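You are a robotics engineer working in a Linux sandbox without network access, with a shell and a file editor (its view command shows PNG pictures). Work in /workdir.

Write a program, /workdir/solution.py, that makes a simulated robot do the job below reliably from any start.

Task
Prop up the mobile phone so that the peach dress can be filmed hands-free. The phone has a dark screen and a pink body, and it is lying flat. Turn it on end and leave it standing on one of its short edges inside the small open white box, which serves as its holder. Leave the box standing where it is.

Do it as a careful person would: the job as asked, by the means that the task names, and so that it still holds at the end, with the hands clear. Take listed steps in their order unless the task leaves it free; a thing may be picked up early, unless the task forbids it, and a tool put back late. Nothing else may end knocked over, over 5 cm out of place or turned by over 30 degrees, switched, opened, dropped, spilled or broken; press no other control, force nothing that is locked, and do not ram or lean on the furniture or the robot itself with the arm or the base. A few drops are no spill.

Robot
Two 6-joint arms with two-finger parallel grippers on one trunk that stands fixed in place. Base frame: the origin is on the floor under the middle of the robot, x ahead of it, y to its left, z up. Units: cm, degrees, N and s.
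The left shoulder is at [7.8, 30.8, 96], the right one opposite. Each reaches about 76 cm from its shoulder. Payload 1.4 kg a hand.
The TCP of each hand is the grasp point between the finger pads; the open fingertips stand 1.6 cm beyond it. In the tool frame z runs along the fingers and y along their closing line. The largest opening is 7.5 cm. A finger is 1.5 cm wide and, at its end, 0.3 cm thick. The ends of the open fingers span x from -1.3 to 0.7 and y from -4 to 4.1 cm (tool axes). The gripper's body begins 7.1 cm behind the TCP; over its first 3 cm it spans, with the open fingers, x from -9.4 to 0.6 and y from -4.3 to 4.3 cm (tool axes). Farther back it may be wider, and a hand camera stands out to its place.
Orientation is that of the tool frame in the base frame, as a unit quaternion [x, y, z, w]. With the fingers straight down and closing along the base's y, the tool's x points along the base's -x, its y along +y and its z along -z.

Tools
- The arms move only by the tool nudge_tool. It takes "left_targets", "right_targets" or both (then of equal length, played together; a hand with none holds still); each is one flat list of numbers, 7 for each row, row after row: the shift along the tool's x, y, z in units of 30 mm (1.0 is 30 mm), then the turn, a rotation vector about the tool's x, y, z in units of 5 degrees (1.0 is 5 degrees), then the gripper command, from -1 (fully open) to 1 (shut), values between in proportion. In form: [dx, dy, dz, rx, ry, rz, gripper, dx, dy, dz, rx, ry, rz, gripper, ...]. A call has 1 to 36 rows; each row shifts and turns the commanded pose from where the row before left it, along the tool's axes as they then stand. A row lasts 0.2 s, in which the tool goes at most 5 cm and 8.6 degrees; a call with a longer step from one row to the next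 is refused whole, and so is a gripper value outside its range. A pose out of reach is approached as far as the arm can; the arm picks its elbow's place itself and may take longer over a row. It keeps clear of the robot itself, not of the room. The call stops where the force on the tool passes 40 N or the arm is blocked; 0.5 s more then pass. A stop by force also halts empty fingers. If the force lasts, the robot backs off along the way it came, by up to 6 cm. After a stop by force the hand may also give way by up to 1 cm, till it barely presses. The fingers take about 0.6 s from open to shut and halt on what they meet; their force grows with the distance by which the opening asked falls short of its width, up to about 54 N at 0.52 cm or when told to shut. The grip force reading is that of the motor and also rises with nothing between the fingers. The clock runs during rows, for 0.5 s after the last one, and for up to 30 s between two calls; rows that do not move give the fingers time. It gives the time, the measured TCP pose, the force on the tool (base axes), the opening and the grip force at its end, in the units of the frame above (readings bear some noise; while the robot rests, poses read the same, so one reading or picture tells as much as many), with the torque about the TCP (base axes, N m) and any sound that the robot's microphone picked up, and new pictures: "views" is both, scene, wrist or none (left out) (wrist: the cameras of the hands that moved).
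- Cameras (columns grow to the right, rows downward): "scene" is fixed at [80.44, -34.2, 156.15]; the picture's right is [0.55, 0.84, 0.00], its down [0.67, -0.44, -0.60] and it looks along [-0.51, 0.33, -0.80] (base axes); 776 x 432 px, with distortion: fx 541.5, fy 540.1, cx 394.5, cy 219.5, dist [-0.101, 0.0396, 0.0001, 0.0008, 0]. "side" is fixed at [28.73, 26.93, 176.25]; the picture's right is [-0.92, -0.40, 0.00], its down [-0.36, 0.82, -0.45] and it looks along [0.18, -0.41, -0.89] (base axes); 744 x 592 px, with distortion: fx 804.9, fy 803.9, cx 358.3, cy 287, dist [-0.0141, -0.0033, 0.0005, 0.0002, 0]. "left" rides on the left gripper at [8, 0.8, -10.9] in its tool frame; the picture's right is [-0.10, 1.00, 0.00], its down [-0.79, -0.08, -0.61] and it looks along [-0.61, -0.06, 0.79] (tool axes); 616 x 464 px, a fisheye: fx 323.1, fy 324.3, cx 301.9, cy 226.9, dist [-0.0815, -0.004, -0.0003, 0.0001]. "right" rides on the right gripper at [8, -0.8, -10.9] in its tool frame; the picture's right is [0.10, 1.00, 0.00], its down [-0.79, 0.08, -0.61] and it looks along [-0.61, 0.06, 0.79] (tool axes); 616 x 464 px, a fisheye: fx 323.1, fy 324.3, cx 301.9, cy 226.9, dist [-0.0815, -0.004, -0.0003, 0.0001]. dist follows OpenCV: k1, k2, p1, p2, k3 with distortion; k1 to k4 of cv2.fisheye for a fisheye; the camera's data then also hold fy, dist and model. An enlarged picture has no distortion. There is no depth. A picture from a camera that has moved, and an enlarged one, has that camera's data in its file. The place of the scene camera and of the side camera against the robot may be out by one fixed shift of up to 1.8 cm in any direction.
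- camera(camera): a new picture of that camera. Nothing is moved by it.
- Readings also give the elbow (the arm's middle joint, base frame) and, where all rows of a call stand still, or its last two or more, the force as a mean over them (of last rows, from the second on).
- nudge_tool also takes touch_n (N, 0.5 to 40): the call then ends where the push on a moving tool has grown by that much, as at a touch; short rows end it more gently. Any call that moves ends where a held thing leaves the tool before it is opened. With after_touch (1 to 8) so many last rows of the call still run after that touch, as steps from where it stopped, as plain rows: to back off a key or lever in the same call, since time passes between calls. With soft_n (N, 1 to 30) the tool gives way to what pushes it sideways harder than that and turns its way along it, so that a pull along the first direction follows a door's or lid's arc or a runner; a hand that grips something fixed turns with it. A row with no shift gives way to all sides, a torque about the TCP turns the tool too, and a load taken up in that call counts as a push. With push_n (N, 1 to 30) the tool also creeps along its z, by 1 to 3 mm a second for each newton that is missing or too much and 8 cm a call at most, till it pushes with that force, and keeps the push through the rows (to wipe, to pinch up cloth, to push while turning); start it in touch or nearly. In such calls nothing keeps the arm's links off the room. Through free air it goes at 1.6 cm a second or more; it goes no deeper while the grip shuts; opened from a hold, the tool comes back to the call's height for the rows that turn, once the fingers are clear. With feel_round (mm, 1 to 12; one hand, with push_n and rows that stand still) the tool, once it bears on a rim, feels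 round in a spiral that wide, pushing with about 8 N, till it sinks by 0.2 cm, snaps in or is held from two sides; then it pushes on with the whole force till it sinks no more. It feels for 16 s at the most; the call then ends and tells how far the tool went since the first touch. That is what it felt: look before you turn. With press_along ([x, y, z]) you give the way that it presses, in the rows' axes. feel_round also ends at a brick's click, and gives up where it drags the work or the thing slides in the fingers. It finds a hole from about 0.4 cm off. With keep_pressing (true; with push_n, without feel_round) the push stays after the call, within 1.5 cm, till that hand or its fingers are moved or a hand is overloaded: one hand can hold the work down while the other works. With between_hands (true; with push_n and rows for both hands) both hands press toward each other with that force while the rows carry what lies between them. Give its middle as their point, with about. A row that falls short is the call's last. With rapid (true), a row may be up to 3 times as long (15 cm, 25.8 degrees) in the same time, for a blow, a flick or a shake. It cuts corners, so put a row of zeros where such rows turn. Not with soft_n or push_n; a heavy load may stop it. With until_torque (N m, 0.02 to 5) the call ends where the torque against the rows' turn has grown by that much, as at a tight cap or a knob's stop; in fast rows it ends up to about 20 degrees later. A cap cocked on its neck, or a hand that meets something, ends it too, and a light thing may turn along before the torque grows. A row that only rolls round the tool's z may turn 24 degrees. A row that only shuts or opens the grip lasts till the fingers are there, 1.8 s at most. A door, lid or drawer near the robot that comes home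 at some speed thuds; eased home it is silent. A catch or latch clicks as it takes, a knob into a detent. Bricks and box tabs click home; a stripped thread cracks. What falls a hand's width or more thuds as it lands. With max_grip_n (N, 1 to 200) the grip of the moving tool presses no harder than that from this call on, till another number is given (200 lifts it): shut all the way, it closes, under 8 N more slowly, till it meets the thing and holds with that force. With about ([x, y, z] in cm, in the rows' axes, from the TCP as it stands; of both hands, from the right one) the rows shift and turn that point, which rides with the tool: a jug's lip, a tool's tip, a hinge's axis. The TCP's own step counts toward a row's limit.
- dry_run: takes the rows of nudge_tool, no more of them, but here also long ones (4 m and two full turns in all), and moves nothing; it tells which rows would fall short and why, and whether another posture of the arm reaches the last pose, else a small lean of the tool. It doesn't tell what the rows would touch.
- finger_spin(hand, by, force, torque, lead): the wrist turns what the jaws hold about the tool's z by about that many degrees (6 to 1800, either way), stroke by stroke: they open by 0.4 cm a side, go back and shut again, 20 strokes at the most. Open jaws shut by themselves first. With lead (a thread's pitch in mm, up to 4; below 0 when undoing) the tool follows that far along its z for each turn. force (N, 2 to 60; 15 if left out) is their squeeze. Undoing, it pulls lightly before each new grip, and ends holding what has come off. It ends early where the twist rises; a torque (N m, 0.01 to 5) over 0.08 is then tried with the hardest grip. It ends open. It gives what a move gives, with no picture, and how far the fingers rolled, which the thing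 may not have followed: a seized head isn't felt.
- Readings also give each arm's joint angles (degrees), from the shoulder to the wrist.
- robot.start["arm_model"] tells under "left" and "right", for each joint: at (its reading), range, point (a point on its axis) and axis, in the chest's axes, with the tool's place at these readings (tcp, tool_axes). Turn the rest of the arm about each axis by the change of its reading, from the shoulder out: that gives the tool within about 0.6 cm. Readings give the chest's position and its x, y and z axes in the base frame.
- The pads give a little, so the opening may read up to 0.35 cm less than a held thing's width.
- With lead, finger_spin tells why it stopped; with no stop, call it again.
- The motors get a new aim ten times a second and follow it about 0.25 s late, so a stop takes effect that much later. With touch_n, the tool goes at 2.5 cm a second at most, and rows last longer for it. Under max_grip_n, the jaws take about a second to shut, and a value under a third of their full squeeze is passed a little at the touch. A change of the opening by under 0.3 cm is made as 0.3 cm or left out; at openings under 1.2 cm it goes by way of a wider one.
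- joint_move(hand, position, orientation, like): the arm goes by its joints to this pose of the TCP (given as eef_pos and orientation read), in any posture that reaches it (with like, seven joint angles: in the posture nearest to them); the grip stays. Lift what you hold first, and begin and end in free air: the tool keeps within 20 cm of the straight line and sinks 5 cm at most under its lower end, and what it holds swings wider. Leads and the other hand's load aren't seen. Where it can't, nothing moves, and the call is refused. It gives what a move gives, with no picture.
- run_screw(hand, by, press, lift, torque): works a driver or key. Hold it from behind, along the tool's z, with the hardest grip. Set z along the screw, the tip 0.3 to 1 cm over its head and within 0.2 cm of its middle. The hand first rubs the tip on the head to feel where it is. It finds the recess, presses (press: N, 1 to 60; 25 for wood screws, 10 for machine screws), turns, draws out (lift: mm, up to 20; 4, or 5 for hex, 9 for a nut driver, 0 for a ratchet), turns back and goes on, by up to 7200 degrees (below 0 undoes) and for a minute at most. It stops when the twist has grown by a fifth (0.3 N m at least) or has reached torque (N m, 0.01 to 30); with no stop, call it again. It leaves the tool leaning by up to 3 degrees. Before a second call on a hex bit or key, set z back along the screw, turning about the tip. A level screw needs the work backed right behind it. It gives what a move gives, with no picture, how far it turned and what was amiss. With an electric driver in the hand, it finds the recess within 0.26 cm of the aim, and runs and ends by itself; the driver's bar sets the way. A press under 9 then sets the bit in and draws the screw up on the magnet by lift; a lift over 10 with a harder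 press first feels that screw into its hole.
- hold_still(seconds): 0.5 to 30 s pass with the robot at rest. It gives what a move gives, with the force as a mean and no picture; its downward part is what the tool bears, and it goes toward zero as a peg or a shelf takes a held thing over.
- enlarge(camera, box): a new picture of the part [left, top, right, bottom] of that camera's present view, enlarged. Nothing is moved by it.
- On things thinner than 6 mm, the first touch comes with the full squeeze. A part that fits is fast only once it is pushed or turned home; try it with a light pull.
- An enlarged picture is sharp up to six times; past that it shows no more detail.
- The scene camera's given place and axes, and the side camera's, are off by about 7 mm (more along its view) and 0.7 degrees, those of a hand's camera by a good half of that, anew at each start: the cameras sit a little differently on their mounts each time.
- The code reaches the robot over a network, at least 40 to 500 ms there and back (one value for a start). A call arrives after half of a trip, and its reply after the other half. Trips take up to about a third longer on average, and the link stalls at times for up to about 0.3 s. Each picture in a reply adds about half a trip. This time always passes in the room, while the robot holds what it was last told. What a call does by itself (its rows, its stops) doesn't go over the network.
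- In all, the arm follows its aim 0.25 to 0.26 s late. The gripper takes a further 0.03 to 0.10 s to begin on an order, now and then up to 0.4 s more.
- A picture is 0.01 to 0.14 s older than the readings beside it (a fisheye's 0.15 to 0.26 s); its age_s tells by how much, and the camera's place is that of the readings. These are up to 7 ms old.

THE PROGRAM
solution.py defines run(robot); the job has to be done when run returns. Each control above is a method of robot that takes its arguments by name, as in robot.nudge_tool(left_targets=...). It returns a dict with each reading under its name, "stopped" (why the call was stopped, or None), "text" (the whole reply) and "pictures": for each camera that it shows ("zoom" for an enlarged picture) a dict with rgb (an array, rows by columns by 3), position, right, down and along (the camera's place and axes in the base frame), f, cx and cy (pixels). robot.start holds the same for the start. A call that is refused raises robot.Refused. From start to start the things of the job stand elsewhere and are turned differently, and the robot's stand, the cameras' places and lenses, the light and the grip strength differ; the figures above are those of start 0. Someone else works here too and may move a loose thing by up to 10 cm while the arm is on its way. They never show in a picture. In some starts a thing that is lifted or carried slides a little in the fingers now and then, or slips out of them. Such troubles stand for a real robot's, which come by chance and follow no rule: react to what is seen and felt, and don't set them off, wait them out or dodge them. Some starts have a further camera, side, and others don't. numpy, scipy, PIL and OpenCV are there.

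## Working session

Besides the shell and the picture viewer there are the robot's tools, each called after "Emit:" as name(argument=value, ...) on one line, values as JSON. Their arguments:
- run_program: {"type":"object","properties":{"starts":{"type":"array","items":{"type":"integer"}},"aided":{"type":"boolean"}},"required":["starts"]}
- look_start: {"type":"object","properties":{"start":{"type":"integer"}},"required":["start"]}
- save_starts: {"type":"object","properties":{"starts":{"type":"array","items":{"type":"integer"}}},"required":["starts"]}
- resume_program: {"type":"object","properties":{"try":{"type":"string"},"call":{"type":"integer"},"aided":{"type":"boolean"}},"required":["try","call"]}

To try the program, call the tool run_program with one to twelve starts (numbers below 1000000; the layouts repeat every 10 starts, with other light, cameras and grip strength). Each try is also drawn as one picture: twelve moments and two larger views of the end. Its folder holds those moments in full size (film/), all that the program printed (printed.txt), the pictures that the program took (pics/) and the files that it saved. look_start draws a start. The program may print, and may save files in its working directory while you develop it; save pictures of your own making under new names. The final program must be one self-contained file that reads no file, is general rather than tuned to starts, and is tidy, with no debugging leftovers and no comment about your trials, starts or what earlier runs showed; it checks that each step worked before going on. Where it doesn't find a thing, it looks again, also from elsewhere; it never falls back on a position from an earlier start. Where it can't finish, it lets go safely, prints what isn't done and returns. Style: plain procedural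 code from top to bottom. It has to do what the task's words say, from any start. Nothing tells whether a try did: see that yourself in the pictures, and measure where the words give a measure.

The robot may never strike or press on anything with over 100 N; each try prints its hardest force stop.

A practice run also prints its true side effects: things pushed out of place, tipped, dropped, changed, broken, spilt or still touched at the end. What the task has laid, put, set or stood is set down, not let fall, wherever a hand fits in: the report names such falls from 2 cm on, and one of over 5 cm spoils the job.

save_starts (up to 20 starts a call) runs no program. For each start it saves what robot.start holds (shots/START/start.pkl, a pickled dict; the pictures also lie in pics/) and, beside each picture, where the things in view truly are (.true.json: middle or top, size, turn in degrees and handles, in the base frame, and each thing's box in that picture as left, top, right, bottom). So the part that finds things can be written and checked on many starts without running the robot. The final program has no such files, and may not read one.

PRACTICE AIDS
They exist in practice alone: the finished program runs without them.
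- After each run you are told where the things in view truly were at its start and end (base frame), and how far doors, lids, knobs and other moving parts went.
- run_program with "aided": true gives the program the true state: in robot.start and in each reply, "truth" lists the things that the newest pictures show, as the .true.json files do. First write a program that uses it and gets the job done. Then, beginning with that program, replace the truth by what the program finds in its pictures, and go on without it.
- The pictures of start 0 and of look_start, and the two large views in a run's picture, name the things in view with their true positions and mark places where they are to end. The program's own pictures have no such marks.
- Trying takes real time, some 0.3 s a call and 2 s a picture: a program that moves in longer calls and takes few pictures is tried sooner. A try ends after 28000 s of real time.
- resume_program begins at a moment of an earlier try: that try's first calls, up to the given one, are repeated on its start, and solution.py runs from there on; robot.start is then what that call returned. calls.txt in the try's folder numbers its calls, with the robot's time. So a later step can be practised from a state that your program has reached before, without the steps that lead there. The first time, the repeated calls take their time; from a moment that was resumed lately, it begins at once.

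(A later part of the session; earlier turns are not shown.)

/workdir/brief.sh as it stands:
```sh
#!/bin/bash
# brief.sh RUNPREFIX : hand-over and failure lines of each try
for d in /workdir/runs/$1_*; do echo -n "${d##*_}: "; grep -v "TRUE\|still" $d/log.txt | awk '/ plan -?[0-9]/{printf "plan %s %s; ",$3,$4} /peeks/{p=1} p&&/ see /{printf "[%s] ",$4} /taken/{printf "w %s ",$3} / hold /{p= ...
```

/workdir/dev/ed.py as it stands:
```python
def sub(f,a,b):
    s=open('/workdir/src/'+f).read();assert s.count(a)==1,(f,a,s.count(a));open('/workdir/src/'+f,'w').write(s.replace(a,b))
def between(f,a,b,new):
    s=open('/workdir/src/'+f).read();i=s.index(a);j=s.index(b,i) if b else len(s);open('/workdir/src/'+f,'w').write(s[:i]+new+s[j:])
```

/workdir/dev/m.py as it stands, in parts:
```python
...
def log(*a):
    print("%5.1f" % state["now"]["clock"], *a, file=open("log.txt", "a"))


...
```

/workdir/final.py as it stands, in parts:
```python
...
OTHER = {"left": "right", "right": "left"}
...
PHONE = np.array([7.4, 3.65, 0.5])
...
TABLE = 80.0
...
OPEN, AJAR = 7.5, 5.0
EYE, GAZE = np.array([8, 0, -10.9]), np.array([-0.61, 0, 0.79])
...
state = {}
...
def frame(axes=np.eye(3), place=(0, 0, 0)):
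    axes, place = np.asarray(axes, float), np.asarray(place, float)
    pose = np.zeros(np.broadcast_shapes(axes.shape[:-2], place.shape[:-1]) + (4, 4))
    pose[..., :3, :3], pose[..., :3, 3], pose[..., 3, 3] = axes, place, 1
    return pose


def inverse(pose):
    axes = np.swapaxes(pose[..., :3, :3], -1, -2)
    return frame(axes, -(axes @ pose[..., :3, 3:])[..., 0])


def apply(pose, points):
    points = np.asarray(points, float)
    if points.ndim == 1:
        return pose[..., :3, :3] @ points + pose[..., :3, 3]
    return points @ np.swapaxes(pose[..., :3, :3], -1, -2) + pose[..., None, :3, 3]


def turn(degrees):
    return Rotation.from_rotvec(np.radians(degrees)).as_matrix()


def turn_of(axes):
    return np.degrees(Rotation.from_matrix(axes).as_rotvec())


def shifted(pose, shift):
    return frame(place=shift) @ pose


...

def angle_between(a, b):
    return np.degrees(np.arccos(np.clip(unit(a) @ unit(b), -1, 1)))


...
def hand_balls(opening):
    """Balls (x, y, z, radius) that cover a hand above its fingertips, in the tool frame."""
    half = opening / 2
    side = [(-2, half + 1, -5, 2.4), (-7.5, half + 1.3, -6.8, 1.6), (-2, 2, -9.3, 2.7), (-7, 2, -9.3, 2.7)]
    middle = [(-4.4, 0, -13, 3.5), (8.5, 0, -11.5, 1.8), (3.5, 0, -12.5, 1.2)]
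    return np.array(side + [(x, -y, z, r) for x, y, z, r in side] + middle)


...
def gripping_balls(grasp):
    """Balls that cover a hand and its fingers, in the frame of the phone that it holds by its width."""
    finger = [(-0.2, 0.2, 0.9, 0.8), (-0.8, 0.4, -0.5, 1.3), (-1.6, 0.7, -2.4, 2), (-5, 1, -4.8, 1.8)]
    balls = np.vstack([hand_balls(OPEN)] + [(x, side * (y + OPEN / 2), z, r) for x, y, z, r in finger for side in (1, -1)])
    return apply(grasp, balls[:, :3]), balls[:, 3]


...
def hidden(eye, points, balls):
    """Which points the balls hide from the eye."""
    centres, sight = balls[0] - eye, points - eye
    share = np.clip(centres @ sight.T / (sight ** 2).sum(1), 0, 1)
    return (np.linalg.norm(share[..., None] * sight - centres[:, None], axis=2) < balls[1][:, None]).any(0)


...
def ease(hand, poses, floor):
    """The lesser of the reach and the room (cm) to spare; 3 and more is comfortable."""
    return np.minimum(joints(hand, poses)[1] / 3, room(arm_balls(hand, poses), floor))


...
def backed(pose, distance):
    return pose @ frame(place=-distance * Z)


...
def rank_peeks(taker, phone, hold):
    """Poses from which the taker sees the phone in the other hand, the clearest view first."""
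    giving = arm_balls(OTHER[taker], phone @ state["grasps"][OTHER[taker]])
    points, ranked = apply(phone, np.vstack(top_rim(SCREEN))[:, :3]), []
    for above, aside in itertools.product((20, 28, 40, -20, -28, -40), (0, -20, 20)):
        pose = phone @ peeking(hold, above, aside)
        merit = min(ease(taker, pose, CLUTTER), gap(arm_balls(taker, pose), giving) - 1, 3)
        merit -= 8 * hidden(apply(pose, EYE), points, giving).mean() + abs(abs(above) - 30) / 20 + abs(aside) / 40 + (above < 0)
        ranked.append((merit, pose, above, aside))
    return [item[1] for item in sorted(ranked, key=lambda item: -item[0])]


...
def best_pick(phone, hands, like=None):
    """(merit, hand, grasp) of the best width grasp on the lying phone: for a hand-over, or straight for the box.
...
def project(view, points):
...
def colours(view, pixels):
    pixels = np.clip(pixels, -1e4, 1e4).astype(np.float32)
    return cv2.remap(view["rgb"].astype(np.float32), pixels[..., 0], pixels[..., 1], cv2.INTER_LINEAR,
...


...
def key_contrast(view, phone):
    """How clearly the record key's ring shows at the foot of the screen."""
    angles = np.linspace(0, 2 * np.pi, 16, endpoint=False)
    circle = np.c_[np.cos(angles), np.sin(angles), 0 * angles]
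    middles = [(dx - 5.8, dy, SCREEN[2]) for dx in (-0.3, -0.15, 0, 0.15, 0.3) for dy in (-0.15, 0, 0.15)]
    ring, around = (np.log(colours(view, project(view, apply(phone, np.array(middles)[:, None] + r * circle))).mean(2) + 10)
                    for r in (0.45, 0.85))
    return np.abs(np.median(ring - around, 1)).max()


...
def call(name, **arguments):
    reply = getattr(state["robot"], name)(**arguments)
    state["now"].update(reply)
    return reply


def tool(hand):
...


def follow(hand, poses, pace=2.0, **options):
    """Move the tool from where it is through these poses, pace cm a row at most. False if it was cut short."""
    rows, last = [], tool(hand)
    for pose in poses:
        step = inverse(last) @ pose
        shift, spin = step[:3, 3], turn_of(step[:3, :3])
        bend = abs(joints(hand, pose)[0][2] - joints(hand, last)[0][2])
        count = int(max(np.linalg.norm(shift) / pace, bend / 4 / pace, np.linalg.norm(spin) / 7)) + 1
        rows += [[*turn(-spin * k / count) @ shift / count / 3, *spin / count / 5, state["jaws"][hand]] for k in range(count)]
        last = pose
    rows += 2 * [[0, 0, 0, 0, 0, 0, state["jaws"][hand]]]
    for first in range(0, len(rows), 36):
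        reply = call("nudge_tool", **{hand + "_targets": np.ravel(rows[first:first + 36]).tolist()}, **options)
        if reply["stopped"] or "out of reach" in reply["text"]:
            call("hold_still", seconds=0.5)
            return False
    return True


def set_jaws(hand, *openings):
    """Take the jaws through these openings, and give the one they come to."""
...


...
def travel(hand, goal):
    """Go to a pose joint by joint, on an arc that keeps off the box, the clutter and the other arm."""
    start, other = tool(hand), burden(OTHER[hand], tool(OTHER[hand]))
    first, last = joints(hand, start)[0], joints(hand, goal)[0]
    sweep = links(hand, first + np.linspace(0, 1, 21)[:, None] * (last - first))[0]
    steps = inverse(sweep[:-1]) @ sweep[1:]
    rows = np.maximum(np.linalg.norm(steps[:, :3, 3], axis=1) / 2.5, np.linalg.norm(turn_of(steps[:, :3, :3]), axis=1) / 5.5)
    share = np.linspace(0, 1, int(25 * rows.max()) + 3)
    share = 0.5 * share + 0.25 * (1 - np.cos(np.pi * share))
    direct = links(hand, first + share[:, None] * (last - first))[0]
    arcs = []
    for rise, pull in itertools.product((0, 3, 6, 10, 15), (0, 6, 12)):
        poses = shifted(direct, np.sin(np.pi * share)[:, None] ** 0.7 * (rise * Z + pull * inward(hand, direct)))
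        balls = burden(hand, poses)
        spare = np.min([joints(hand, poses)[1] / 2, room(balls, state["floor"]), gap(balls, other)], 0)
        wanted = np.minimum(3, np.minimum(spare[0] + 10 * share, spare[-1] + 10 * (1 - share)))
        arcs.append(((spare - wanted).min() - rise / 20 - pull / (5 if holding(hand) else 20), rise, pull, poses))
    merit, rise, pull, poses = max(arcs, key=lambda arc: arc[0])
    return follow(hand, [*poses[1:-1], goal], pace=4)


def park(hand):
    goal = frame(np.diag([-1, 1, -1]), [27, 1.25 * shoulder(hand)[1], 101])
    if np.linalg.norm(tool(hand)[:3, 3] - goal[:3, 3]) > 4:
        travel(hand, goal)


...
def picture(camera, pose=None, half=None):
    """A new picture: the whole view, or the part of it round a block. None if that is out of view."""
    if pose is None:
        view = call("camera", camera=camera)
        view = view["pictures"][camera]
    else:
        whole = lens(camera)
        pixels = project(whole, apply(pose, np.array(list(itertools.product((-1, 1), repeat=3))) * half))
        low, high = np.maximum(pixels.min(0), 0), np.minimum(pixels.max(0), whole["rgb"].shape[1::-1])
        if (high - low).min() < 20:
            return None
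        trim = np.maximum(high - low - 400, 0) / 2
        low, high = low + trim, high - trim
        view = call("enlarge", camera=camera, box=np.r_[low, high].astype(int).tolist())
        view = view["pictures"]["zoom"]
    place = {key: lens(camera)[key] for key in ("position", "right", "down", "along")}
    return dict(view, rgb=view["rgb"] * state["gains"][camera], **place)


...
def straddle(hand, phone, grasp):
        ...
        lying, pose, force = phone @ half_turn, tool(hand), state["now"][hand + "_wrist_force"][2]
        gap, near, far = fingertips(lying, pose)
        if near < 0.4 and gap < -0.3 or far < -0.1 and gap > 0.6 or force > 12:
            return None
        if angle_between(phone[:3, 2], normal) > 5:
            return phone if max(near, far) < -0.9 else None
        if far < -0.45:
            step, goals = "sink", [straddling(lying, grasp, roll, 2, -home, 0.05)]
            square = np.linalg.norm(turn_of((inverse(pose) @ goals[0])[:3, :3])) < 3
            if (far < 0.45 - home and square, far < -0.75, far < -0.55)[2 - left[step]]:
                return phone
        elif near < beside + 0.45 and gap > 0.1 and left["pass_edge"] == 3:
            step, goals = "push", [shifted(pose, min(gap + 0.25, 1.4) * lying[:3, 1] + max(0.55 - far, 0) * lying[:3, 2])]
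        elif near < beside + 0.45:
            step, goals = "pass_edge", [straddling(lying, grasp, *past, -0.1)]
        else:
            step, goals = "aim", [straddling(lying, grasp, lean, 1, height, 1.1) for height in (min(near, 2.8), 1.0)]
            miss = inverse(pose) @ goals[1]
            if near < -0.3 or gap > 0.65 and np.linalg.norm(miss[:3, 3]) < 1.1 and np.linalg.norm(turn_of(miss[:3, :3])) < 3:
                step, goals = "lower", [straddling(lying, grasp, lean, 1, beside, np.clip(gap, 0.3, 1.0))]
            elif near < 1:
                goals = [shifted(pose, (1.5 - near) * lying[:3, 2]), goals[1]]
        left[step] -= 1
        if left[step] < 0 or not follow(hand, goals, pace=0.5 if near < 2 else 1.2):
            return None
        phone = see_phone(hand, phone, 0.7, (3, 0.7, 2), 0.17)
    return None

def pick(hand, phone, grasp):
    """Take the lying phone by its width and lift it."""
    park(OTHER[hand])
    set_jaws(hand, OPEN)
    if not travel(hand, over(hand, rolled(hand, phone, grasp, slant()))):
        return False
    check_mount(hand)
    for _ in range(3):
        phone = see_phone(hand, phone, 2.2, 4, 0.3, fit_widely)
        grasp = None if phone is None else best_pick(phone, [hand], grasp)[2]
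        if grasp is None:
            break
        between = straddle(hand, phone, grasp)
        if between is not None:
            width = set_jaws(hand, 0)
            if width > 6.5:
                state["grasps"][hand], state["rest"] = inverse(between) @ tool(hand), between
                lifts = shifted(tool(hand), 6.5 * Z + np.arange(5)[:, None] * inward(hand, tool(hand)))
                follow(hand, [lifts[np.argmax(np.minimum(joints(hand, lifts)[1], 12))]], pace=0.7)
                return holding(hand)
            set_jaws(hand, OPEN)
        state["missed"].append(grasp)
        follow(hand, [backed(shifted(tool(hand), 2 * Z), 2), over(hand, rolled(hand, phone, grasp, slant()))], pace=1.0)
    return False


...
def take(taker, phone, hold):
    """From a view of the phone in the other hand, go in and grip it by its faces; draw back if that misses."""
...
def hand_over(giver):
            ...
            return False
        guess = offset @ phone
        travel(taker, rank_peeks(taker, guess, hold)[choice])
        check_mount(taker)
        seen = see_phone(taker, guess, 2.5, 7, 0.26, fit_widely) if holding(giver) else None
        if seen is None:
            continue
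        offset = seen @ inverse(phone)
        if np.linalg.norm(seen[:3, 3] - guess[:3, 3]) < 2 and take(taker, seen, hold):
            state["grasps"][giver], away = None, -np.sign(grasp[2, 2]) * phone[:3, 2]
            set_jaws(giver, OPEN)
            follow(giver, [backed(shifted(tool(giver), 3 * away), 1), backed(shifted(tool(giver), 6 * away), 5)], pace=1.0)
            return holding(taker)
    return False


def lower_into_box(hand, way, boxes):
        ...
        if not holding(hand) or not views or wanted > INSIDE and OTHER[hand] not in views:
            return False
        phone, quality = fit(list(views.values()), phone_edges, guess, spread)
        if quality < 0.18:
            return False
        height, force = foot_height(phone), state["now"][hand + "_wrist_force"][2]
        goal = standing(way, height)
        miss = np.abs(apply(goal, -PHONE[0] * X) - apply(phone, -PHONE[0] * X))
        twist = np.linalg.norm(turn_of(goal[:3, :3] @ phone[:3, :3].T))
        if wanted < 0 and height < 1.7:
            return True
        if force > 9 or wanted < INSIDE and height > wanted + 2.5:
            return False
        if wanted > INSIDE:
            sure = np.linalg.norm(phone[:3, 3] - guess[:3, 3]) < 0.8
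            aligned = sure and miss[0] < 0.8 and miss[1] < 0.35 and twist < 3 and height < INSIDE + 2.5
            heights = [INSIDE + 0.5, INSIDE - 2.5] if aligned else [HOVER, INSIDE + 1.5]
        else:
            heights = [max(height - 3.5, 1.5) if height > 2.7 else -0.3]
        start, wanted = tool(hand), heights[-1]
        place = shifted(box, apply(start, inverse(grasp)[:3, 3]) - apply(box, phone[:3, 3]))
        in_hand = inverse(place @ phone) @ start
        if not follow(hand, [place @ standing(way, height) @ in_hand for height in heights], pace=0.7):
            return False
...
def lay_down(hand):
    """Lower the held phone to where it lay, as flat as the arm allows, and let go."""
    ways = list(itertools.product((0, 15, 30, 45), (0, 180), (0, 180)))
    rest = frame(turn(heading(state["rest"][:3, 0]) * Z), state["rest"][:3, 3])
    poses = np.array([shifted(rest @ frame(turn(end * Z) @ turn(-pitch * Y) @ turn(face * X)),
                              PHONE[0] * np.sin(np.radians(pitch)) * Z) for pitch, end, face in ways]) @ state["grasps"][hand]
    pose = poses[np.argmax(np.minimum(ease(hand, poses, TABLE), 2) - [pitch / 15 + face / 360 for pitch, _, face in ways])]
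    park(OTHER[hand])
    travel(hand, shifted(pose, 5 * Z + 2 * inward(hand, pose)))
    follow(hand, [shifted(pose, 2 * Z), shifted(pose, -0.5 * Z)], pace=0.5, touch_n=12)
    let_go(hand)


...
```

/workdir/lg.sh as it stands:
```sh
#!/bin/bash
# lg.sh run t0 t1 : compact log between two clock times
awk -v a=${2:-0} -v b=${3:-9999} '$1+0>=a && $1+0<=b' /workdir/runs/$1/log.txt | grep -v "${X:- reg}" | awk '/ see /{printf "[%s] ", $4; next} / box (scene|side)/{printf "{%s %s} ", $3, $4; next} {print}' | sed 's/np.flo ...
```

View /workdir/runs/027_start9/film.png

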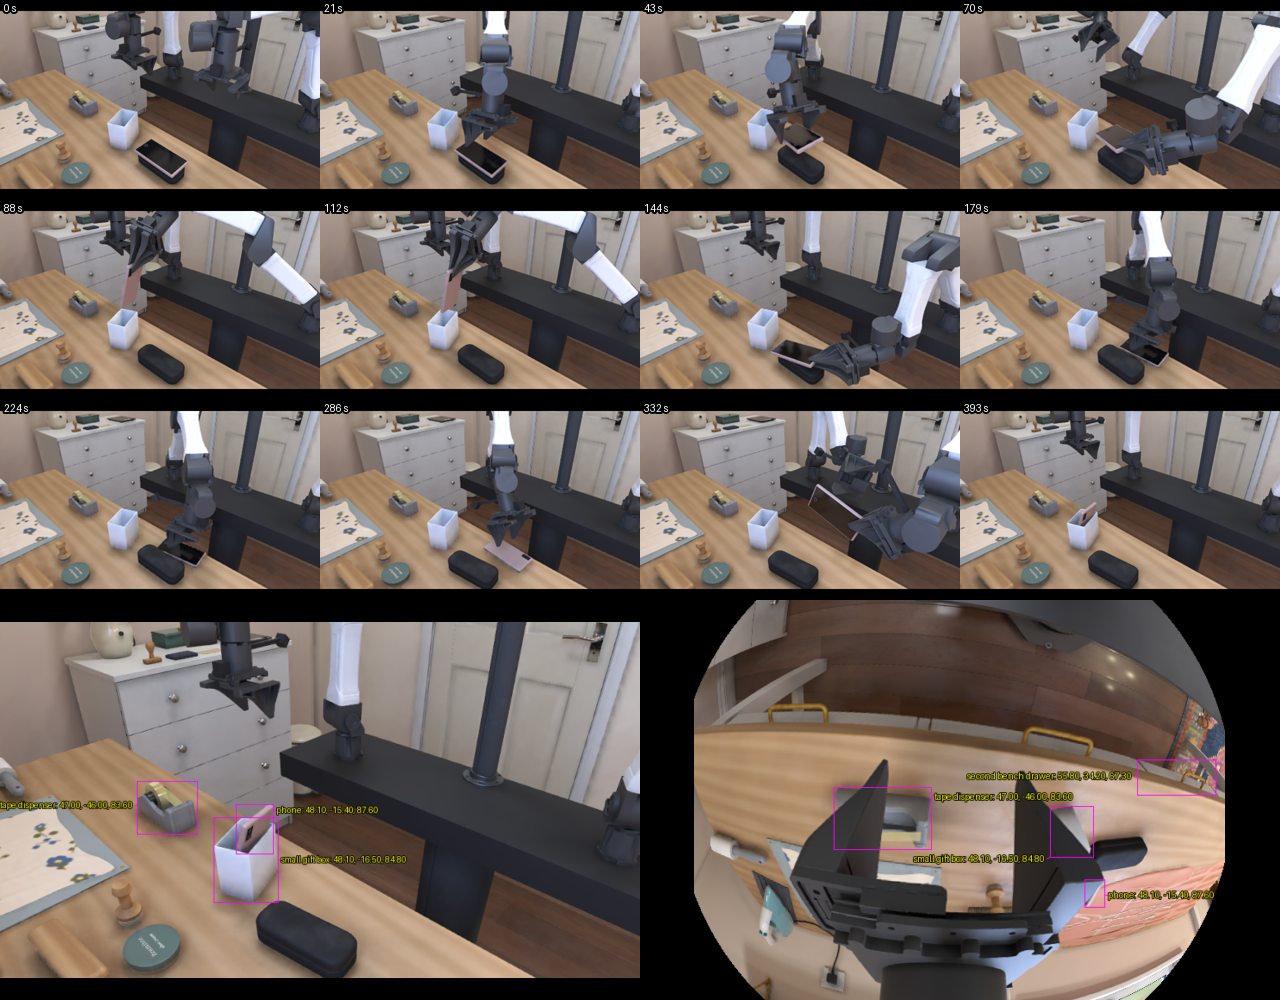

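```bash
cd /workdir/dev; python3 - <<'E'
from ed import *
# a pick that finds no grasp from the hand's own view also counts as a miss
sub('g_task.py','''        grasp = None if phone is None else best_pick(phone, [hand], grasp)[2]
        if grasp is None:
            break
''','''        refined = None if phone is None else best_pick(phone, [hand], grasp)[2]
        if refined is None:
            state["missed"].append(grasp)
            break
        grasp = refined
''')
sub('g_task.py','''            state["grasps"][giver], away = None, -np.sign(grasp[2, 2]) * phone[:3, 2]
            set_jaws(giver, OPEN)
            follow(giver, [backed(shifted(tool(giver), 3 * away), 1), backed(shifted(tool(giver), 6 * away), 5)], pace=1.0)
''','''            state["grasps"][giver], state["rest"] = None, offset @ state["rest"]
            set_jaws(giver, OPEN)
            pose, away = tool(giver), -np.sign(grasp[2, 2]) * phone[:3, 2]
            follow(giver, [backed(shifted(pose, 3 * away), 1), backed(shifted(pose, 6 * away), 5)], pace=1.0)
''')
sub('e_motion.py','''    reply = getattr(state["robot"], name)(**arguments)
''','''    """The robot's reply to a call; one that is refused counts as stopped."""
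    try:
        reply = getattr(state["robot"], name)(**arguments)
    except state["robot"].Refused as refusal:
        log("REFUSED", name, refusal)  #D
        return dict(stopped=f"refused: {refusal}")
''')
sub('f_look.py','''        view = call("enlarge", camera=camera, box=np.r_[low, high].astype(int).tolist())
''','''        view = call("enlarge", camera=camera, box=np.r_[low, high].astype(int).tolist())
        if "pictures" not in view:
            return None
''')
# long lines
sub('b_arm.py','''    balls = np.vstack([hand_balls(OPEN)] + [(x, side * (y + OPEN / 2), z, r) for x, y, z, r in finger for side in (1, -1)])
''','''    fingers = [(x, side * (y + OPEN / 2), z, r) for x, y, z, r in finger for side in (1, -1)]
    balls = np.vstack([hand_balls(OPEN), fingers])
''')
sub('c_plan.py','''        merit -= 8 * hidden(apply(pose, EYE), points, giving).mean() + abs(abs(above) - 30) / 20 + abs(aside) / 40 + (above < 0)
''','''        merit -= 8 * hidden(apply(pose, EYE), points, giving).mean()
        merit -= abs(abs(above) - 30) / 20 + abs(aside) / 40 + (above < 0)
''')
sub('d_vision.py','''    ring, around = (np.log(colours(view, project(view, apply(phone, np.array(middles)[:, None] + r * circle))).mean(2) + 10)
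                    for r in (0.45, 0.85))
''','''    circles = (apply(phone, np.array(middles)[:, None] + radius * circle) for radius in (0.45, 0.85))
    ring, around = (np.log(colours(view, project(view, points)).mean(2) + 10) for points in circles)
''')
sub('e_motion.py','''        rows += [[*turn(-spin * k / count) @ shift / count / 3, *spin / count / 5, state["jaws"][hand]] for k in range(count)]
        last = pose
    rows += 2 * [[0, 0, 0, 0, 0, 0, state["jaws"][hand]]]
''','''        rows += [[*turn(-spin * k / count) @ shift / count / 3, *spin / count / 5, jaws] for k in range(count)]
        last = pose
    rows += 2 * [[0, 0, 0, 0, 0, 0, jaws]]
''')
sub('e_motion.py','''    rows, last = [], tool(hand)
''','''    rows, last, jaws = [], tool(hand), state["jaws"][hand]
''')
sub('e_motion.py','''    rows = np.maximum(np.linalg.norm(steps[:, :3, 3], axis=1) / 2.5, np.linalg.norm(turn_of(steps[:, :3, :3]), axis=1) / 5.5)
    share = np.linspace(0, 1, int(25 * rows.max()) + 3)
''','''    shift, spin = (np.linalg.norm(part, axis=1).max() for part in (steps[:, :3, 3], turn_of(steps[:, :3, :3])))
    share = np.linspace(0, 1, int(25 * max(shift / 2.5, spin / 5.5)) + 3)
''')
sub('g_task.py','''            step, goals = "push", [shifted(pose, min(gap + 0.25, 1.4) * lying[:3, 1] + max(0.55 - far, 0) * lying[:3, 2])]
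''','''            step, goals = "push", [shifted(pose, lying[:3, :3] @ [0, min(gap + 0.25, 1.4), max(0.55 - far, 0)])]
''')
sub('g_task.py','''            miss = inverse(pose) @ goals[1]
            if near < -0.3 or gap > 0.65 and np.linalg.norm(miss[:3, 3]) < 1.1 and np.linalg.norm(turn_of(miss[:3, :3])) < 3:
''','''            distance, twist = apart(pose, goals[1])
            if near < -0.3 or gap > 0.65 and distance < 1.1 and twist < 3:
''')
sub('g_task.py','''            square = np.linalg.norm(turn_of((inverse(pose) @ goals[0])[:3, :3])) < 3
''','''            square = apart(pose, goals[0])[1] < 3
''')
sub('g_task.py','''        twist = np.linalg.norm(turn_of(goal[:3, :3] @ phone[:3, :3].T))
''','''        twist = apart(phone, goal)[1]
''')
sub('g_task.py','''            sure = np.linalg.norm(phone[:3, 3] - guess[:3, 3]) < 0.8
''','''            sure = apart(phone, guess)[0] < 0.8
''')
sub('g_task.py','''        if np.linalg.norm(seen[:3, 3] - guess[:3, 3]) < 2 and take(taker, seen, hold):
''','''        if apart(seen, guess)[0] < 2 and take(taker, seen, hold):
''')
sub('e_motion.py','''    if np.linalg.norm(tool(hand)[:3, 3] - goal[:3, 3]) > 4:
''','''    if apart(tool(hand), goal)[0] > 4:
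''')
sub('a_geometry.py','''def angle_between(a, b):
''','''def apart(first, second):
    """The distance and the angle between two poses."""
    step = inverse(first) @ second
    return np.linalg.norm(step[:3, 3]), np.linalg.norm(turn_of(step[:3, :3]))


def angle_between(a, b):
''')
between('g_task.py','''    poses = np.array([shifted(rest @ frame(turn(end * Z)''','''    park(OTHER[hand])
    travel(hand, shifted(pose, 5 * Z + 2''','''    phones = [shifted(rest @ frame(turn(end * Z) @ turn(-pitch * Y) @ turn(face * X)),
                      PHONE[0] * np.sin(np.radians(pitch)) * Z) for pitch, end, face in ways]
    poses = np.array(phones) @ state["grasps"][hand]
    merit = np.minimum(ease(hand, poses, TABLE), 2) - [pitch / 15 + face / 360 for pitch, _, face in ways]
    pose = poses[merit.argmax()]
    log("lay down", ways[merit.argmax()], ease(hand, pose, TABLE))  #D
''')
E
cd ..; ./build.sh; awk 'length>120{print FNR": "length}' final.py; python3 -m pyflakes final.py 2>&1 | head; cd dev; python3 off1.py 0 4 | cut -c1-170
```

```text
1201 /workdir/final.py
python3.13: No module named pyflakes
0 ['0.71', '0.57', '0.39', '0.40'] 544 [ 45.3 -25. ] [54.6  6.6 84.6] 90.0 -0.2 left -1.0 20.0 12 3.4 1.5
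1 ['0.69', '0.72', '0.46', '0.49'] 603 [ 40.2 -20.5] [48.5  1.6 84.6] 90.0 0.7 left -1.0 10.0 12 3.3 1.4
2 ['0.66', '0.35', '0.44', '0.47'] 343 [ 44.1 -18.5] [52.4  5.4 84.6] 90.0 0.6 left -1.0 20.0 8 3.3 0.8
3 ['0.74', '0.72', '0.46', '0.43'] 289 [53.3 -8.9] [55.2 11.3 84.6] 90.0 0.1 left -1.0 10.0 12 3.2 0.8
```

Emit:
run_program(starts=[53,54,55,56,57,58,59,60,61,62])

```text
start 53: the program ran to its end; ended at 115 s after 90 calls; force stops 0; side effects: none; picture: runs/028_start53/film.png
truly, at the start (base frame, cm): phone middle [54.0, 11.0, 84.6], turned -90.0 degrees; small gift box top [52.6, -9.2, 80.3], turned -81.0 degrees; small gift box middle [52.6, -9.2, 84.8], turned -81.0 degrees; record key middle [54.0, 5.2, 85.2], slid to -0.0 (shut 0.0, open 0.2); tape dispenser middle [52.0, -36.0, 83.6], turned -90.0 degrees; glasses case lid middle [54.0, 11.0, 83.5], turned to -0.0 degrees (shut 0.0, open 105.0); glasses case middle [54.0, 11.0, 81.0], turned -90.0 degrees
truly, at the end (base frame, cm): phone middle [53.3, -9.9, 87.8], turned 109.0 degrees; small gift box top [52.6, -9.2, 80.3], turned -81.0 degrees; tape dispenser middle [52.0, -36.0, 83.6], turned -90.0 degrees; glasses case lid middle [54.2, 11.0, 83.5], turned to -0.0 degrees (shut 0.0, open 105.0); small gift box middle [52.6, -9.2, 84.8], turned -81.0 degrees; glasses case middle [54.2, 11.0, 81.0], turned -89.0 degrees; record key middle [53.2, -9.3, 82.0], slid to -0.0 (shut 0.0, open 0.2)
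truly, parts that move: record key slides from 0 (shut) to 2 (open) mm: -0 at the start, -0 to -0 on the way, -0 at the end; glasses case lid turns from 0 (shut) to 105 (open) degrees: -0 at the start, -0 to -0 on the way, -0 at the end; second bench drawer slides from 0 (shut) to 340 (open) mm: 0 at the start, 0 to 0 on the way, 0 at the end; third bench drawer slides from 0 (shut) to 340 (open) mm: -0 at the start, -0 to -0 on the way, -0 at the end
The phone stands in the box.

start 54: the program ran to its end; ended at 139 s after 98 calls; force stops 0; side effects: none; picture: runs/028_start54/film.png
truly, at the start (base frame, cm): phone middle [59.0, 11.0, 84.6], turned -90.0 degrees; small gift box top [52.8, -6.4, 80.3], turned 109.0 degrees; small gift box middle [52.8, -6.4, 84.8], turned 109.0 degrees; glasses case lid middle [59.0, 11.0, 83.5], turned to -0.0 degrees (shut 0.0, open 105.0); record key middle [59.0, 5.2, 85.2], slid to -0.0 (shut 0.0, open 0.2); glasses case middle [59.0, 11.0, 81.0], turned -90.0 degrees; tape dispenser middle [57.0, -36.0, 83.6], turned -90.0 degrees
truly, at the end (base frame, cm): phone middle [52.6, -4.4, 87.8], turned -73.0 degrees; small gift box top [52.8, -6.4, 80.3], turned 109.0 degrees; tape dispenser middle [57.0, -36.0, 83.6], turned -90.0 degrees; small gift box middle [52.8, -6.4, 84.8], turned 109.0 degrees; record key middle [52.9, -5.7, 82.1], slid to -0.0 (shut 0.0, open 0.2); glasses case lid middle [58.4, 11.3, 83.5], turned to -0.0 degrees (shut 0.0, open 105.0)
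truly, parts that move: glasses case lid turns from 0 (shut) to 105 (open) degrees: -0 at the start, -0 to -0 on the way, -0 at the end; record key slides from 0 (shut) to 2 (open) mm: -0 at the start, -0 to -0 on the way, -0 at the end; second bench drawer slides from 0 (shut) to 340 (open) mm: 0 at the start, 0 to 0 on the way, 0 at the end; third bench drawer slides from 0 (shut) to 340 (open) mm: -0 at the start, -0 to -0 on the way, -0 at the end
failed at 82
The phone stands in the box.

start 55: the program ran to its end; ended at 126 s after 90 calls; force stops 0; side effects: none; picture: runs/028_start55/film.png
truly, at the start (base frame, cm): phone middle [54.0, 11.0, 84.6], turned -90.0 degrees; small gift box top [47.6, -2.8, 80.3], turned 105.0 degrees; small gift box middle [47.6, -2.8, 84.8], turned 105.0 degrees; glasses case lid middle [54.0, 11.0, 83.5], turned to -0.0 degrees (shut 0.0, open 105.0); record key middle [54.0, 5.2, 85.2], slid to -0.0 (shut 0.0, open 0.2); glasses case middle [54.0, 11.0, 81.0], turned -90.0 degrees; tape dispenser middle [52.0, -36.0, 83.6], turned -90.0 degrees; polish dauber middle [72.0, -13.0, 83.7], turned -90.0 degrees; third bench drawer middle [60.8, -6.3, 67.3], slid to -0.0 (shut 0.0, open 34.0)
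truly, at the end (base frame, cm): phone middle [48.0, -4.0, 87.8], turned 106.0 degrees; small gift box top [47.6, -2.8, 80.3], turned 105.0 degrees; tape dispenser middle [52.0, -36.0, 83.6], turned -90.0 degrees; glasses case lid middle [54.3, 11.1, 83.5], turned to -0.0 degrees (shut 0.0, open 105.0); glasses case middle [54.3, 11.1, 81.0], turned -90.0 degrees; small gift box middle [47.6, -2.8, 84.8], turned 105.0 degrees; record key middle [47.9, -3.4, 82.0], slid to -0.0 (shut 0.0, open 0.2)
truly, parts that move: glasses case lid turns from 0 (shut) to 105 (open) degrees: -0 at the start, -0 to -0 on the way, -0 at the end; record key slides from 0 (shut) to 2 (open) mm: -0 at the start, -0 to -0 on the way, -0 at the end; third bench drawer slides from 0 (shut) to 340 (open) mm: -0 at the start, -0 to -0 on the way, -0 at the end; second bench drawer slides from 0 (shut) to 340 (open) mm: 0 at the start, 0 to 0 on the way, 0 at the end
The phone stands in the box.

start 56: the program ran to its end; ended at 160 s after 123 calls; force stops 0; side effects: none; picture: runs/028_start56/film.png
truly, at the start (base frame, cm): phone middle [54.0, 1.0, 84.6], turned -90.0 degrees; small gift box top [49.1, -30.4, 80.3], turned 26.0 degrees; small gift box middle [49.1, -30.4, 84.8], turned 26.0 degrees; tape dispenser middle [52.0, -46.0, 83.6], turned -90.0 degrees; record key middle [54.0, -4.8, 85.2], slid to -0.0 (shut 0.0, open 0.2); glasses case lid middle [54.0, 1.0, 83.5], turned to -0.0 degrees (shut 0.0, open 105.0); glasses case middle [54.0, 1.0, 81.0], turned -90.0 degrees; second bench drawer middle [60.8, 34.2, 67.3], slid to 0.0 (shut 0.0, open 34.0)
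truly, at the end (base frame, cm): phone middle [47.5, -31.7, 87.8], turned 26.0 degrees; small gift box top [49.1, -30.5, 80.3], turned 26.0 degrees; small gift box middle [49.1, -30.5, 84.8], turned 26.0 degrees; tape dispenser middle [52.0, -46.0, 83.6], turned -90.0 degrees
truly, parts that move: record key slides from 0 (shut) to 2 (open) mm: -0 at the start, -0 to -0 on the way, -0 at the end; glasses case lid turns from 0 (shut) to 105 (open) degrees: -0 at the start, -0 to -0 on the way, -0 at the end; second bench drawer slides from 0 (shut) to 340 (open) mm: 0 at the start, 0 to 0 on the way, 0 at the end; third bench drawer slides from 0 (shut) to 340 (open) mm: -0 at the start, -0 to -0 on the way, -0 at the end
failed at 105
The phone stands in the box.

start 57: the program ran to its end; ended at 119 s after 85 calls; force stops 0; side effects: none; picture: runs/028_start57/film.png
truly, at the start (base frame, cm): phone middle [49.0, 6.0, 84.6], turned -90.0 degrees; small gift box top [48.8, -18.8, 80.3], turned 75.0 degrees; small gift box middle [48.8, -18.8, 84.8], turned 75.0 degrees; glasses case lid middle [49.0, 6.0, 83.5], turned to -0.0 degrees (shut 0.0, open 105.0); record key middle [49.0, 0.2, 85.2], slid to -0.0 (shut 0.0, open 0.2); glasses case middle [49.0, 6.0, 81.0], turned -90.0 degrees; tape dispenser middle [47.0, -41.0, 83.6], turned -90.0 degrees; polish dauber middle [67.0, -18.0, 83.7], turned -90.0 degrees; third bench drawer middle [55.8, -11.3, 67.3], slid to -0.0 (shut 0.0, open 34.0); polish lid middle [68.0, -9.0, 81.5], turned -90.0 degrees; polish tin middle [68.0, -9.0, 80.8], turned -90.0 degrees
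truly, at the end (base frame, cm): phone middle [48.8, -19.8, 87.8], turned 82.0 degrees; small gift box top [48.8, -18.8, 80.3], turned 75.0 degrees; tape dispenser middle [47.0, -41.0, 83.6], turned -90.0 degrees; small gift box middle [48.8, -18.8, 84.8], turned 75.0 degrees; record key middle [48.9, -19.2, 82.0], slid to -0.0 (shut 0.0, open 0.2); glasses case lid middle [49.1, 6.0, 83.5], turned to -0.0 degrees (shut 0.0, open 105.0); glasses case middle [49.1, 6.0, 81.0], turned -90.0 degrees; second bench drawer middle [55.8, 39.2, 67.3], slid to 0.0 (shut 0.0, open 34.0)
truly, parts that move: glasses case lid turns from 0 (shut) to 105 (open) degrees: -0 at the start, -0 to -0 on the way, -0 at the end; record key slides from 0 (shut) to 2 (open) mm: -0 at the start, -0 to -0 on the way, -0 at the end; third bench drawer slides from 0 (shut) to 340 (open) mm: -0 at the start, -0 to -0 on the way, -0 at the end; second bench drawer slides from 0 (shut) to 340 (open) mm: 0 at the start, 0 to 0 on the way, 0 at the end
The phone stands in the box.

start 58: the program ran to its end; ended at 135 s after 93 calls; force stops 0; side effects: none; picture: runs/028_start58/film.png
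truly, at the start (base frame, cm): phone middle [54.0, 6.0, 84.6], turned -90.0 degrees; small gift box top [46.2, -22.1, 80.3], turned -3.0 degrees; small gift box middle [46.2, -22.1, 84.8], turned -3.0 degrees; glasses case lid middle [54.0, 6.0, 83.5], turned to -0.0 degrees (shut 0.0, open 105.0); record key middle [54.0, 0.2, 85.2], slid to -0.0 (shut 0.0, open 0.2); glasses case middle [54.0, 6.0, 81.0], turned -90.0 degrees; tape dispenser middle [52.0, -41.0, 83.6], turned -90.0 degrees
truly, at the end (base frame, cm): phone middle [44.9, -21.8, 87.8], turned -15.0 degrees; small gift box top [46.2, -22.1, 80.3], turned -3.0 degrees; small gift box middle [46.2, -22.1, 84.8], turned -3.0 degrees; record key middle [44.9, -21.8, 82.0], slid to -0.0 (shut 0.0, open 0.2); tape dispenser middle [52.0, -41.0, 83.6], turned -90.0 degrees; glasses case lid middle [54.3, 6.3, 83.5], turned to -0.0 degrees (shut 0.0, open 105.0)
truly, parts that move: glasses case lid turns from 0 (shut) to 105 (open) degrees: -0 at the start, -0 to -0 on the way, -0 at the end; record key slides from 0 (shut) to 2 (open) mm: -0 at the start, -0 to -0 on the way, -0 at the end; second bench drawer slides from 0 (shut) to 340 (open) mm: 0 at the start, 0 to 0 on the way, 0 at the end; third bench drawer slides from 0 (shut) to 340 (open) mm: -0 at the start, -0 to -0 on the way, -0 at the end
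The phone stands in the box.

start 59: the program ran to its end; ended at 134 s after 85 calls; force stops 0; side effects: none; picture: runs/028_start59/film.png
truly, at the start (base frame, cm): phone middle [49.0, 1.0, 84.6], turned -90.0 degrees; small gift box top [48.0, -16.5, 80.3], turned 113.0 degrees; small gift box middle [48.0, -16.5, 84.8], turned 113.0 degrees; record key middle [49.0, -4.8, 85.2], slid to -0.0 (shut 0.0, open 0.2); tape dispenser middle [47.0, -46.0, 83.6], turned -90.0 degrees; glasses case lid middle [49.0, 1.0, 83.5], turned to -0.0 degrees (shut 0.0, open 105.0); glasses case middle [49.0, 1.0, 81.0], turned -90.0 degrees; polish dauber middle [67.0, -23.0, 83.7], turned -90.0 degrees; third bench drawer middle [55.8, -16.3, 67.3], slid to -0.0 (shut 0.0, open 34.0); polish lid middle [68.0, -14.0, 81.5], turned -90.0 degrees; polish tin middle [68.0, -14.0, 80.8], turned -90.0 degrees; second bench drawer middle [55.8, 34.2, 67.3], slid to 0.0 (shut 0.0, open 34.0)
truly, at the end (base frame, cm): phone middle [48.2, -15.4, 87.8], turned -85.0 degrees; small gift box top [48.0, -16.5, 80.3], turned 113.0 degrees; tape dispenser middle [47.0, -46.0, 83.6], turned -90.0 degrees; small gift box middle [48.0, -16.5, 84.8], turned 113.0 degrees; second bench drawer middle [55.8, 34.2, 67.3], slid to 0.0 (shut 0.0, open 34.0)
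truly, parts that move: record key slides from 0 (shut) to 2 (open) mm: -0 at the start, -0 to -0 on the way, -0 at the end; glasses case lid turns from 0 (shut) to 105 (open) degrees: -0 at the start, -0 to -0 on the way, 0 at the end; third bench drawer slides from 0 (shut) to 340 (open) mm: -0 at the start, -0 to -0 on the way, -0 at the end; second bench drawer slides from 0 (shut) to 340 (open) mm: 0 at the start, 0 to 0 on the way, 0 at the end
The phone stands in the box.

start 60: the program ran to its end; ended at 139 s after 83 calls; force stops 0; side effects: none; picture: runs/028_start60/film.png
truly, at the start (base frame, cm): phone middle [54.0, 6.0, 84.6], turned -90.0 degrees; small gift box top [44.9, -25.6, 80.3], turned -177.0 degrees; small gift box middle [44.9, -25.6, 84.8], turned -177.0 degrees; record key middle [54.0, 0.2, 85.2], slid to -0.0 (shut 0.0, open 0.2); glasses case lid middle [54.0, 6.0, 83.5], turned to -0.0 degrees (shut 0.0, open 105.0); tape dispenser middle [52.0, -41.0, 83.6], turned -90.0 degrees; glasses case middle [54.0, 6.0, 81.0], turned -90.0 degrees
truly, at the end (base frame, cm): phone middle [43.6, -25.3, 87.8], turned -8.0 degrees; small gift box top [44.9, -25.6, 80.3], turned -177.0 degrees; small gift box middle [44.9, -25.6, 84.8], turned -177.0 degrees; record key middle [45.1, -25.5, 82.1], slid to -0.0 (shut 0.0, open 0.2); tape dispenser middle [52.0, -41.0, 83.6], turned -90.0 degrees; glasses case lid middle [54.1, 6.0, 83.5], turned to -0.0 degrees (shut 0.0, open 105.0)
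truly, parts that move: record key slides from 0 (shut) to 2 (open) mm: -0 at the start, -0 to -0 on the way, -0 at the end; glasses case lid turns from 0 (shut) to 105 (open) degrees: -0 at the start, -0 to -0 on the way, -0 at the end; second bench drawer slides from 0 (shut) to 340 (open) mm: 0 at the start, 0 to 0 on the way, 0 at the end; third bench drawer slides from 0 (shut) to 340 (open) mm: -0 at the start, -0 to -0 on the way, -0 at the end
The phone stands in the box.

start 61: the program ran to its end; ended at 122 s after 89 calls; force stops 0; side effects: none; picture: runs/028_start61/film.png
truly, at the start (base frame, cm): phone middle [49.0, 1.0, 84.6], turned -90.0 degrees; small gift box top [40.9, -21.1, 80.3], turned 166.0 degrees; small gift box middle [40.9, -21.1, 84.8], turned 166.0 degrees; record key middle [49.0, -4.8, 85.2], slid to -0.0 (shut 0.0, open 0.2); tape dispenser middle [47.0, -46.0, 83.6], turned -90.0 degrees; glasses case lid middle [49.0, 1.0, 83.5], turned to -0.0 degrees (shut 0.0, open 105.0); glasses case middle [49.0, 1.0, 81.0], turned -90.0 degrees; polish dauber middle [67.0, -23.0, 83.7], turned -90.0 degrees; second bench drawer middle [55.8, 34.2, 67.3], slid to 0.0 (shut 0.0, open 34.0); polish lid middle [68.0, -14.0, 81.5], turned -90.0 degrees; third bench drawer middle [55.8, -16.3, 67.3], slid to -0.0 (shut 0.0, open 34.0)
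truly, at the end (base frame, cm): phone middle [39.0, -20.6, 87.8], turned -13.0 degrees; small gift box top [40.9, -21.1, 80.3], turned 166.0 degrees; small gift box middle [40.9, -21.1, 84.8], turned 166.0 degrees; record key middle [39.3, -20.7, 81.9], slid to -0.0 (shut 0.0, open 0.2); tape dispenser middle [47.0, -46.0, 83.6], turned -90.0 degrees; second bench drawer middle [55.8, 34.2, 67.3], slid to 0.0 (shut 0.0, open 34.0)
truly, parts that move: record key slides from 0 (shut) to 2 (open) mm: -0 at the start, -0 to -0 on the way, -0 at the end; glasses case lid turns from 0 (shut) to 105 (open) degrees: -0 at the start, -0 to -0 on the way, -0 at the end; second bench drawer slides from 0 (shut) to 340 (open) mm: 0 at the start, 0 to 0 on the way, 0 at the end; third bench drawer slides from 0 (shut) to 340 (open) mm: -0 at the start, -0 to -0 on the way, -0 at the end
The phone stands in the box.

start 62: the program ran to its end; ended at 206 s after 146 calls; force stops 0; side effects: none; picture: runs/028_start62/film.png
truly, at the start (base frame, cm): phone middle [54.0, 6.0, 84.6], turned -90.0 degrees; small gift box top [44.9, -18.2, 80.3], turned -76.0 degrees; small gift box middle [44.9, -18.2, 84.8], turned -76.0 degrees; glasses case lid middle [54.0, 6.0, 83.5], turned to -0.0 degrees (shut 0.0, open 105.0); record key middle [54.0, 0.2, 85.2], slid to -0.0 (shut 0.0, open 0.2); glasses case middle [54.0, 6.0, 81.0], turned -90.0 degrees; tape dispenser middle [52.0, -41.0, 83.6], turned -90.0 degrees
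truly, at the end (base frame, cm): phone middle [45.8, -19.2, 87.8], turned -107.0 degrees; small gift box top [44.9, -18.2, 80.3], turned -76.0 degrees; small gift box middle [44.9, -18.2, 84.8], turned -76.0 degrees; tape dispenser middle [52.0, -41.0, 83.6], turned -90.0 degrees; record key middle [45.7, -18.6, 82.0], slid to -0.0 (shut 0.0, open 0.2)
truly, parts that move: glasses case lid turns from 0 (shut) to 105 (open) degrees: -0 at the start, -0 to -0 on the way, -0 at the end; record key slides from 0 (shut) to 2 (open) mm: -0 at the start, -0 to -0 on the way, -0 at the end; third bench drawer slides from 0 (shut) to 340 (open) mm: -0 at the start, -0 to -0 on the way, -0 at the end; second bench drawer slides from 0 (shut) to 340 (open) mm: 0 at the start, 0 to 0 on the way, 0 at the end
failed at 43
failed at 84
The phone stands in the box.
```

```bash
cd /workdir; ./brief.sh 028 | cut -c1-420; X=' reg\|still\|tips\|travel' W=150 ./lg.sh 028_start54 68 100; echo; X=' reg\|still\|tips\|travel' W=150 ./lg.sh 028_start56 36 125
```

```text
start53: plan 0.5 left; [0.40] [0.45] w 1.05 [0.39] hold 5.78; put 3.0(0,-4); 
start54: plan -2.0 left; [0.41] [0.31] [0.57] [0.31] w 1.09 [0.19] [0.20] hold 4.76; put 3.7(180,-4); STOP(left , approached as far as the arm can: row 11 (row 11: joi) FAIL@82.2 be lowered into; put 3.7(180,-4); 
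start55: plan -0.1 left; [0.34] [0.52] w 1.04 [0.40] hold 4.83; put 3.0(0,-4); 
start56: plan 0.2 left; [0.45] [0.31] w 1.06 [0.28] hold 5.52; put 3.8(180,4); FAIL@105.3 be lowered into; put 3.8(180,4); 
start57: plan 0.6 left; [0.40] [0.34] w 1.04 [0.35] hold 4.62; put 3.2(0,-4); 
start58: plan 0.0 left; [0.36] [0.46] [0.35] [0.45] w 1.05 [0.48] hold 5.66; put 3.4(-12,4); 
start59: plan 0.7 left; [0.44] [0.49] w 1.04 [0.43] hold 5.65; STOP(left , approached as far as the arm can: row 12 (row 12: joi) put 4.0(180,-4); 
start60: plan -0.2 left; [0.34] [0.31] w 1.05 [0.24] [0.26] hold 5.45; put 2.3(-12,-9); 
start61: plan 0.3 left; [0.33] [0.45] w 1.04 [0.38] hold 5.73; put 3.9(0,4); 
start62: plan -0.2 left; STOP(left stopped in row 4 (left hand): the held thing left the t) FAIL@43.1 be passed to; plan -0.2 left; STOP(left stopped in row 7 (left hand): the held thing left the t) FAIL@84.2 be picked up; plan -0.4 left; [0.38] [0.38] w 1.04 [0.30] hold 6.05; put 2.7(0,-4); 
 71.4 taken 1.09 [-0.6, -4.3, 3.2]
[0.19] [0.20] 71.4 hold [ 4.76 -0.37 -0.22]
{scene 0.81} {side 0.78} 76.1 put 3.7 (180, -4)
 81.1 stopped left , approached as far as the arm can: row 11 (row 11: joint 4 at its end (1 is at the shoulder); short by 0.4 cm and 2.0 degrees)
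 82.2 FAILED the phone could not be lowered into the box
{scene 0.82} {side 0.77} 85.7 put 3.7 (180, -4)

[0.42] 44.7 peeks [(1.0, -20, 20), (0.5, 28, 20), (0.4, 20, 20)]
 51.6 mount right 0.69 [ 0.11 0.04 -0.26] [-0.07 0.01 0.12]
[0.45] [0.31] 61.2 taken 1.06 [-2.6, -2.6, -0.5]
[0.28] 61.2 hold [ 5.52 0.08 -0.04]
{side 0.79} 66.0 put 3.8 (180, 4)
 83.0 box left 0.73 [ 51.32 -28.75 83.54] [ 2.26 -1.77 27.51] [ 2.76 0.86 -1.31]
 83.0 rel 0.35 centre [-2.26 3.02 16.89] foot [-1.94 3.22 9.49] up [-0.04 -0.03 1. ] moved [0.12 1. 0.04] [-1.3 2.53 1.7 ]
 83.0 height 14.0 miss [1.94 3.22 0. ] 3.0 [3.3, 2.8, 0.1]
 86.3 rel 0.42 centre [-0.56 0.35 14.73] foot [-0.02 0.23 7.35] up [-0.07 0.02 1. ] moved [0.15 0.44 0.17] [-1.19 0.14 2.67]
 86.3 height 11.9 miss [0.02 0.23 0. ] 3.2 [-1.1, 0.9, -0.3]
 88.9 rel 0.35 centre [-0.55 -0.36 14.01] foot [ 0.04 -0.38 6.63] up [-0.08 0. 1. ] moved [-0.06 -0.12 -0.03] [ 0.51 -0.24 -0.2 ]
 88.9 height 11.2 miss [0.04 0.38 0. ] 0.7 [-0.7, -0.4, 0.1]
 91.3 rel 0.34 centre [-0.79 -0.29 13.55] foot [-0.35 -0.3 6.16] up [-0.06 0. 1. ] moved [-0.1 -0.16 0.01] [-0.06 0.11 -0.36]
 91.3 height 10.7 miss [0.35 0.3 0. ] 0.8 [0.6, -0.1, 0.0]
 94.1 rel 0.29 centre [-0.73 -0.32 9.71] foot [-0.25 -0.39 2.33] up [-0.06 0.01 1. ] moved [-0.01 -0.13 -0.08] [-0.38 0.48 -0.19]
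 94.1 height 6.9 miss [0.03 0.39 0. ] 0.9 [-0.3, -0.1, 0.4]
 96.6 rel 0.22 centre [-1.28 -0.26 6.06] foot [-0.77 -0.41 -1.32] up [-0.07 0.02 1. ] moved [-0.06 -0.04 -0.01] [-0.62 -0.01 -0.91]
 96.6 height 3.2 miss [0.08 0.41 0. ] 1.4 [1.1, 0.3, 0.1]
 98.6 rel 0.19 centre [-1.09 0.65 4.43] foot [-0.87 0.5 -2.96] up [-0.03 0.02 1. ] moved [ 0.3 0.51 -0.1 ] [-1.51 2.19 0.69]
 98.6 height 1.6 miss [0.01 0.5 0. ] 2.8 [0.8, 0.3, -0.7]
100.8 rel 0.17 centre [-1.43 -0.51 3.14] foot [-0.84 -0.68 -4.23] up [-0.08 0.02 1. ] moved [-0.24 -0.26 0.13] [ 0.01 -0.19 0.3 ]
105.3 FAILED the phone could not be lowered into the box
{scene 0.75} 110.9 put 3.8 (180, 4)
122.8 box left 0.69 [ 49.93 -30.58 83.02] [ 1.89 -1.82 25.99] [ 1.39 -0.98 -1.83]
122.8 rel 0.44 centre [-3. 2.34 17.91] foot [-2.8 2.35 10.51] up [-0.03 -0. 1. ] moved [-0.09 0.81 0.03] [-1.43 2.26 3.86]
122.8 height 15.1 miss [2.8 2.35 0. ] 4.5 [6.1, 3.7, 1.3]
```

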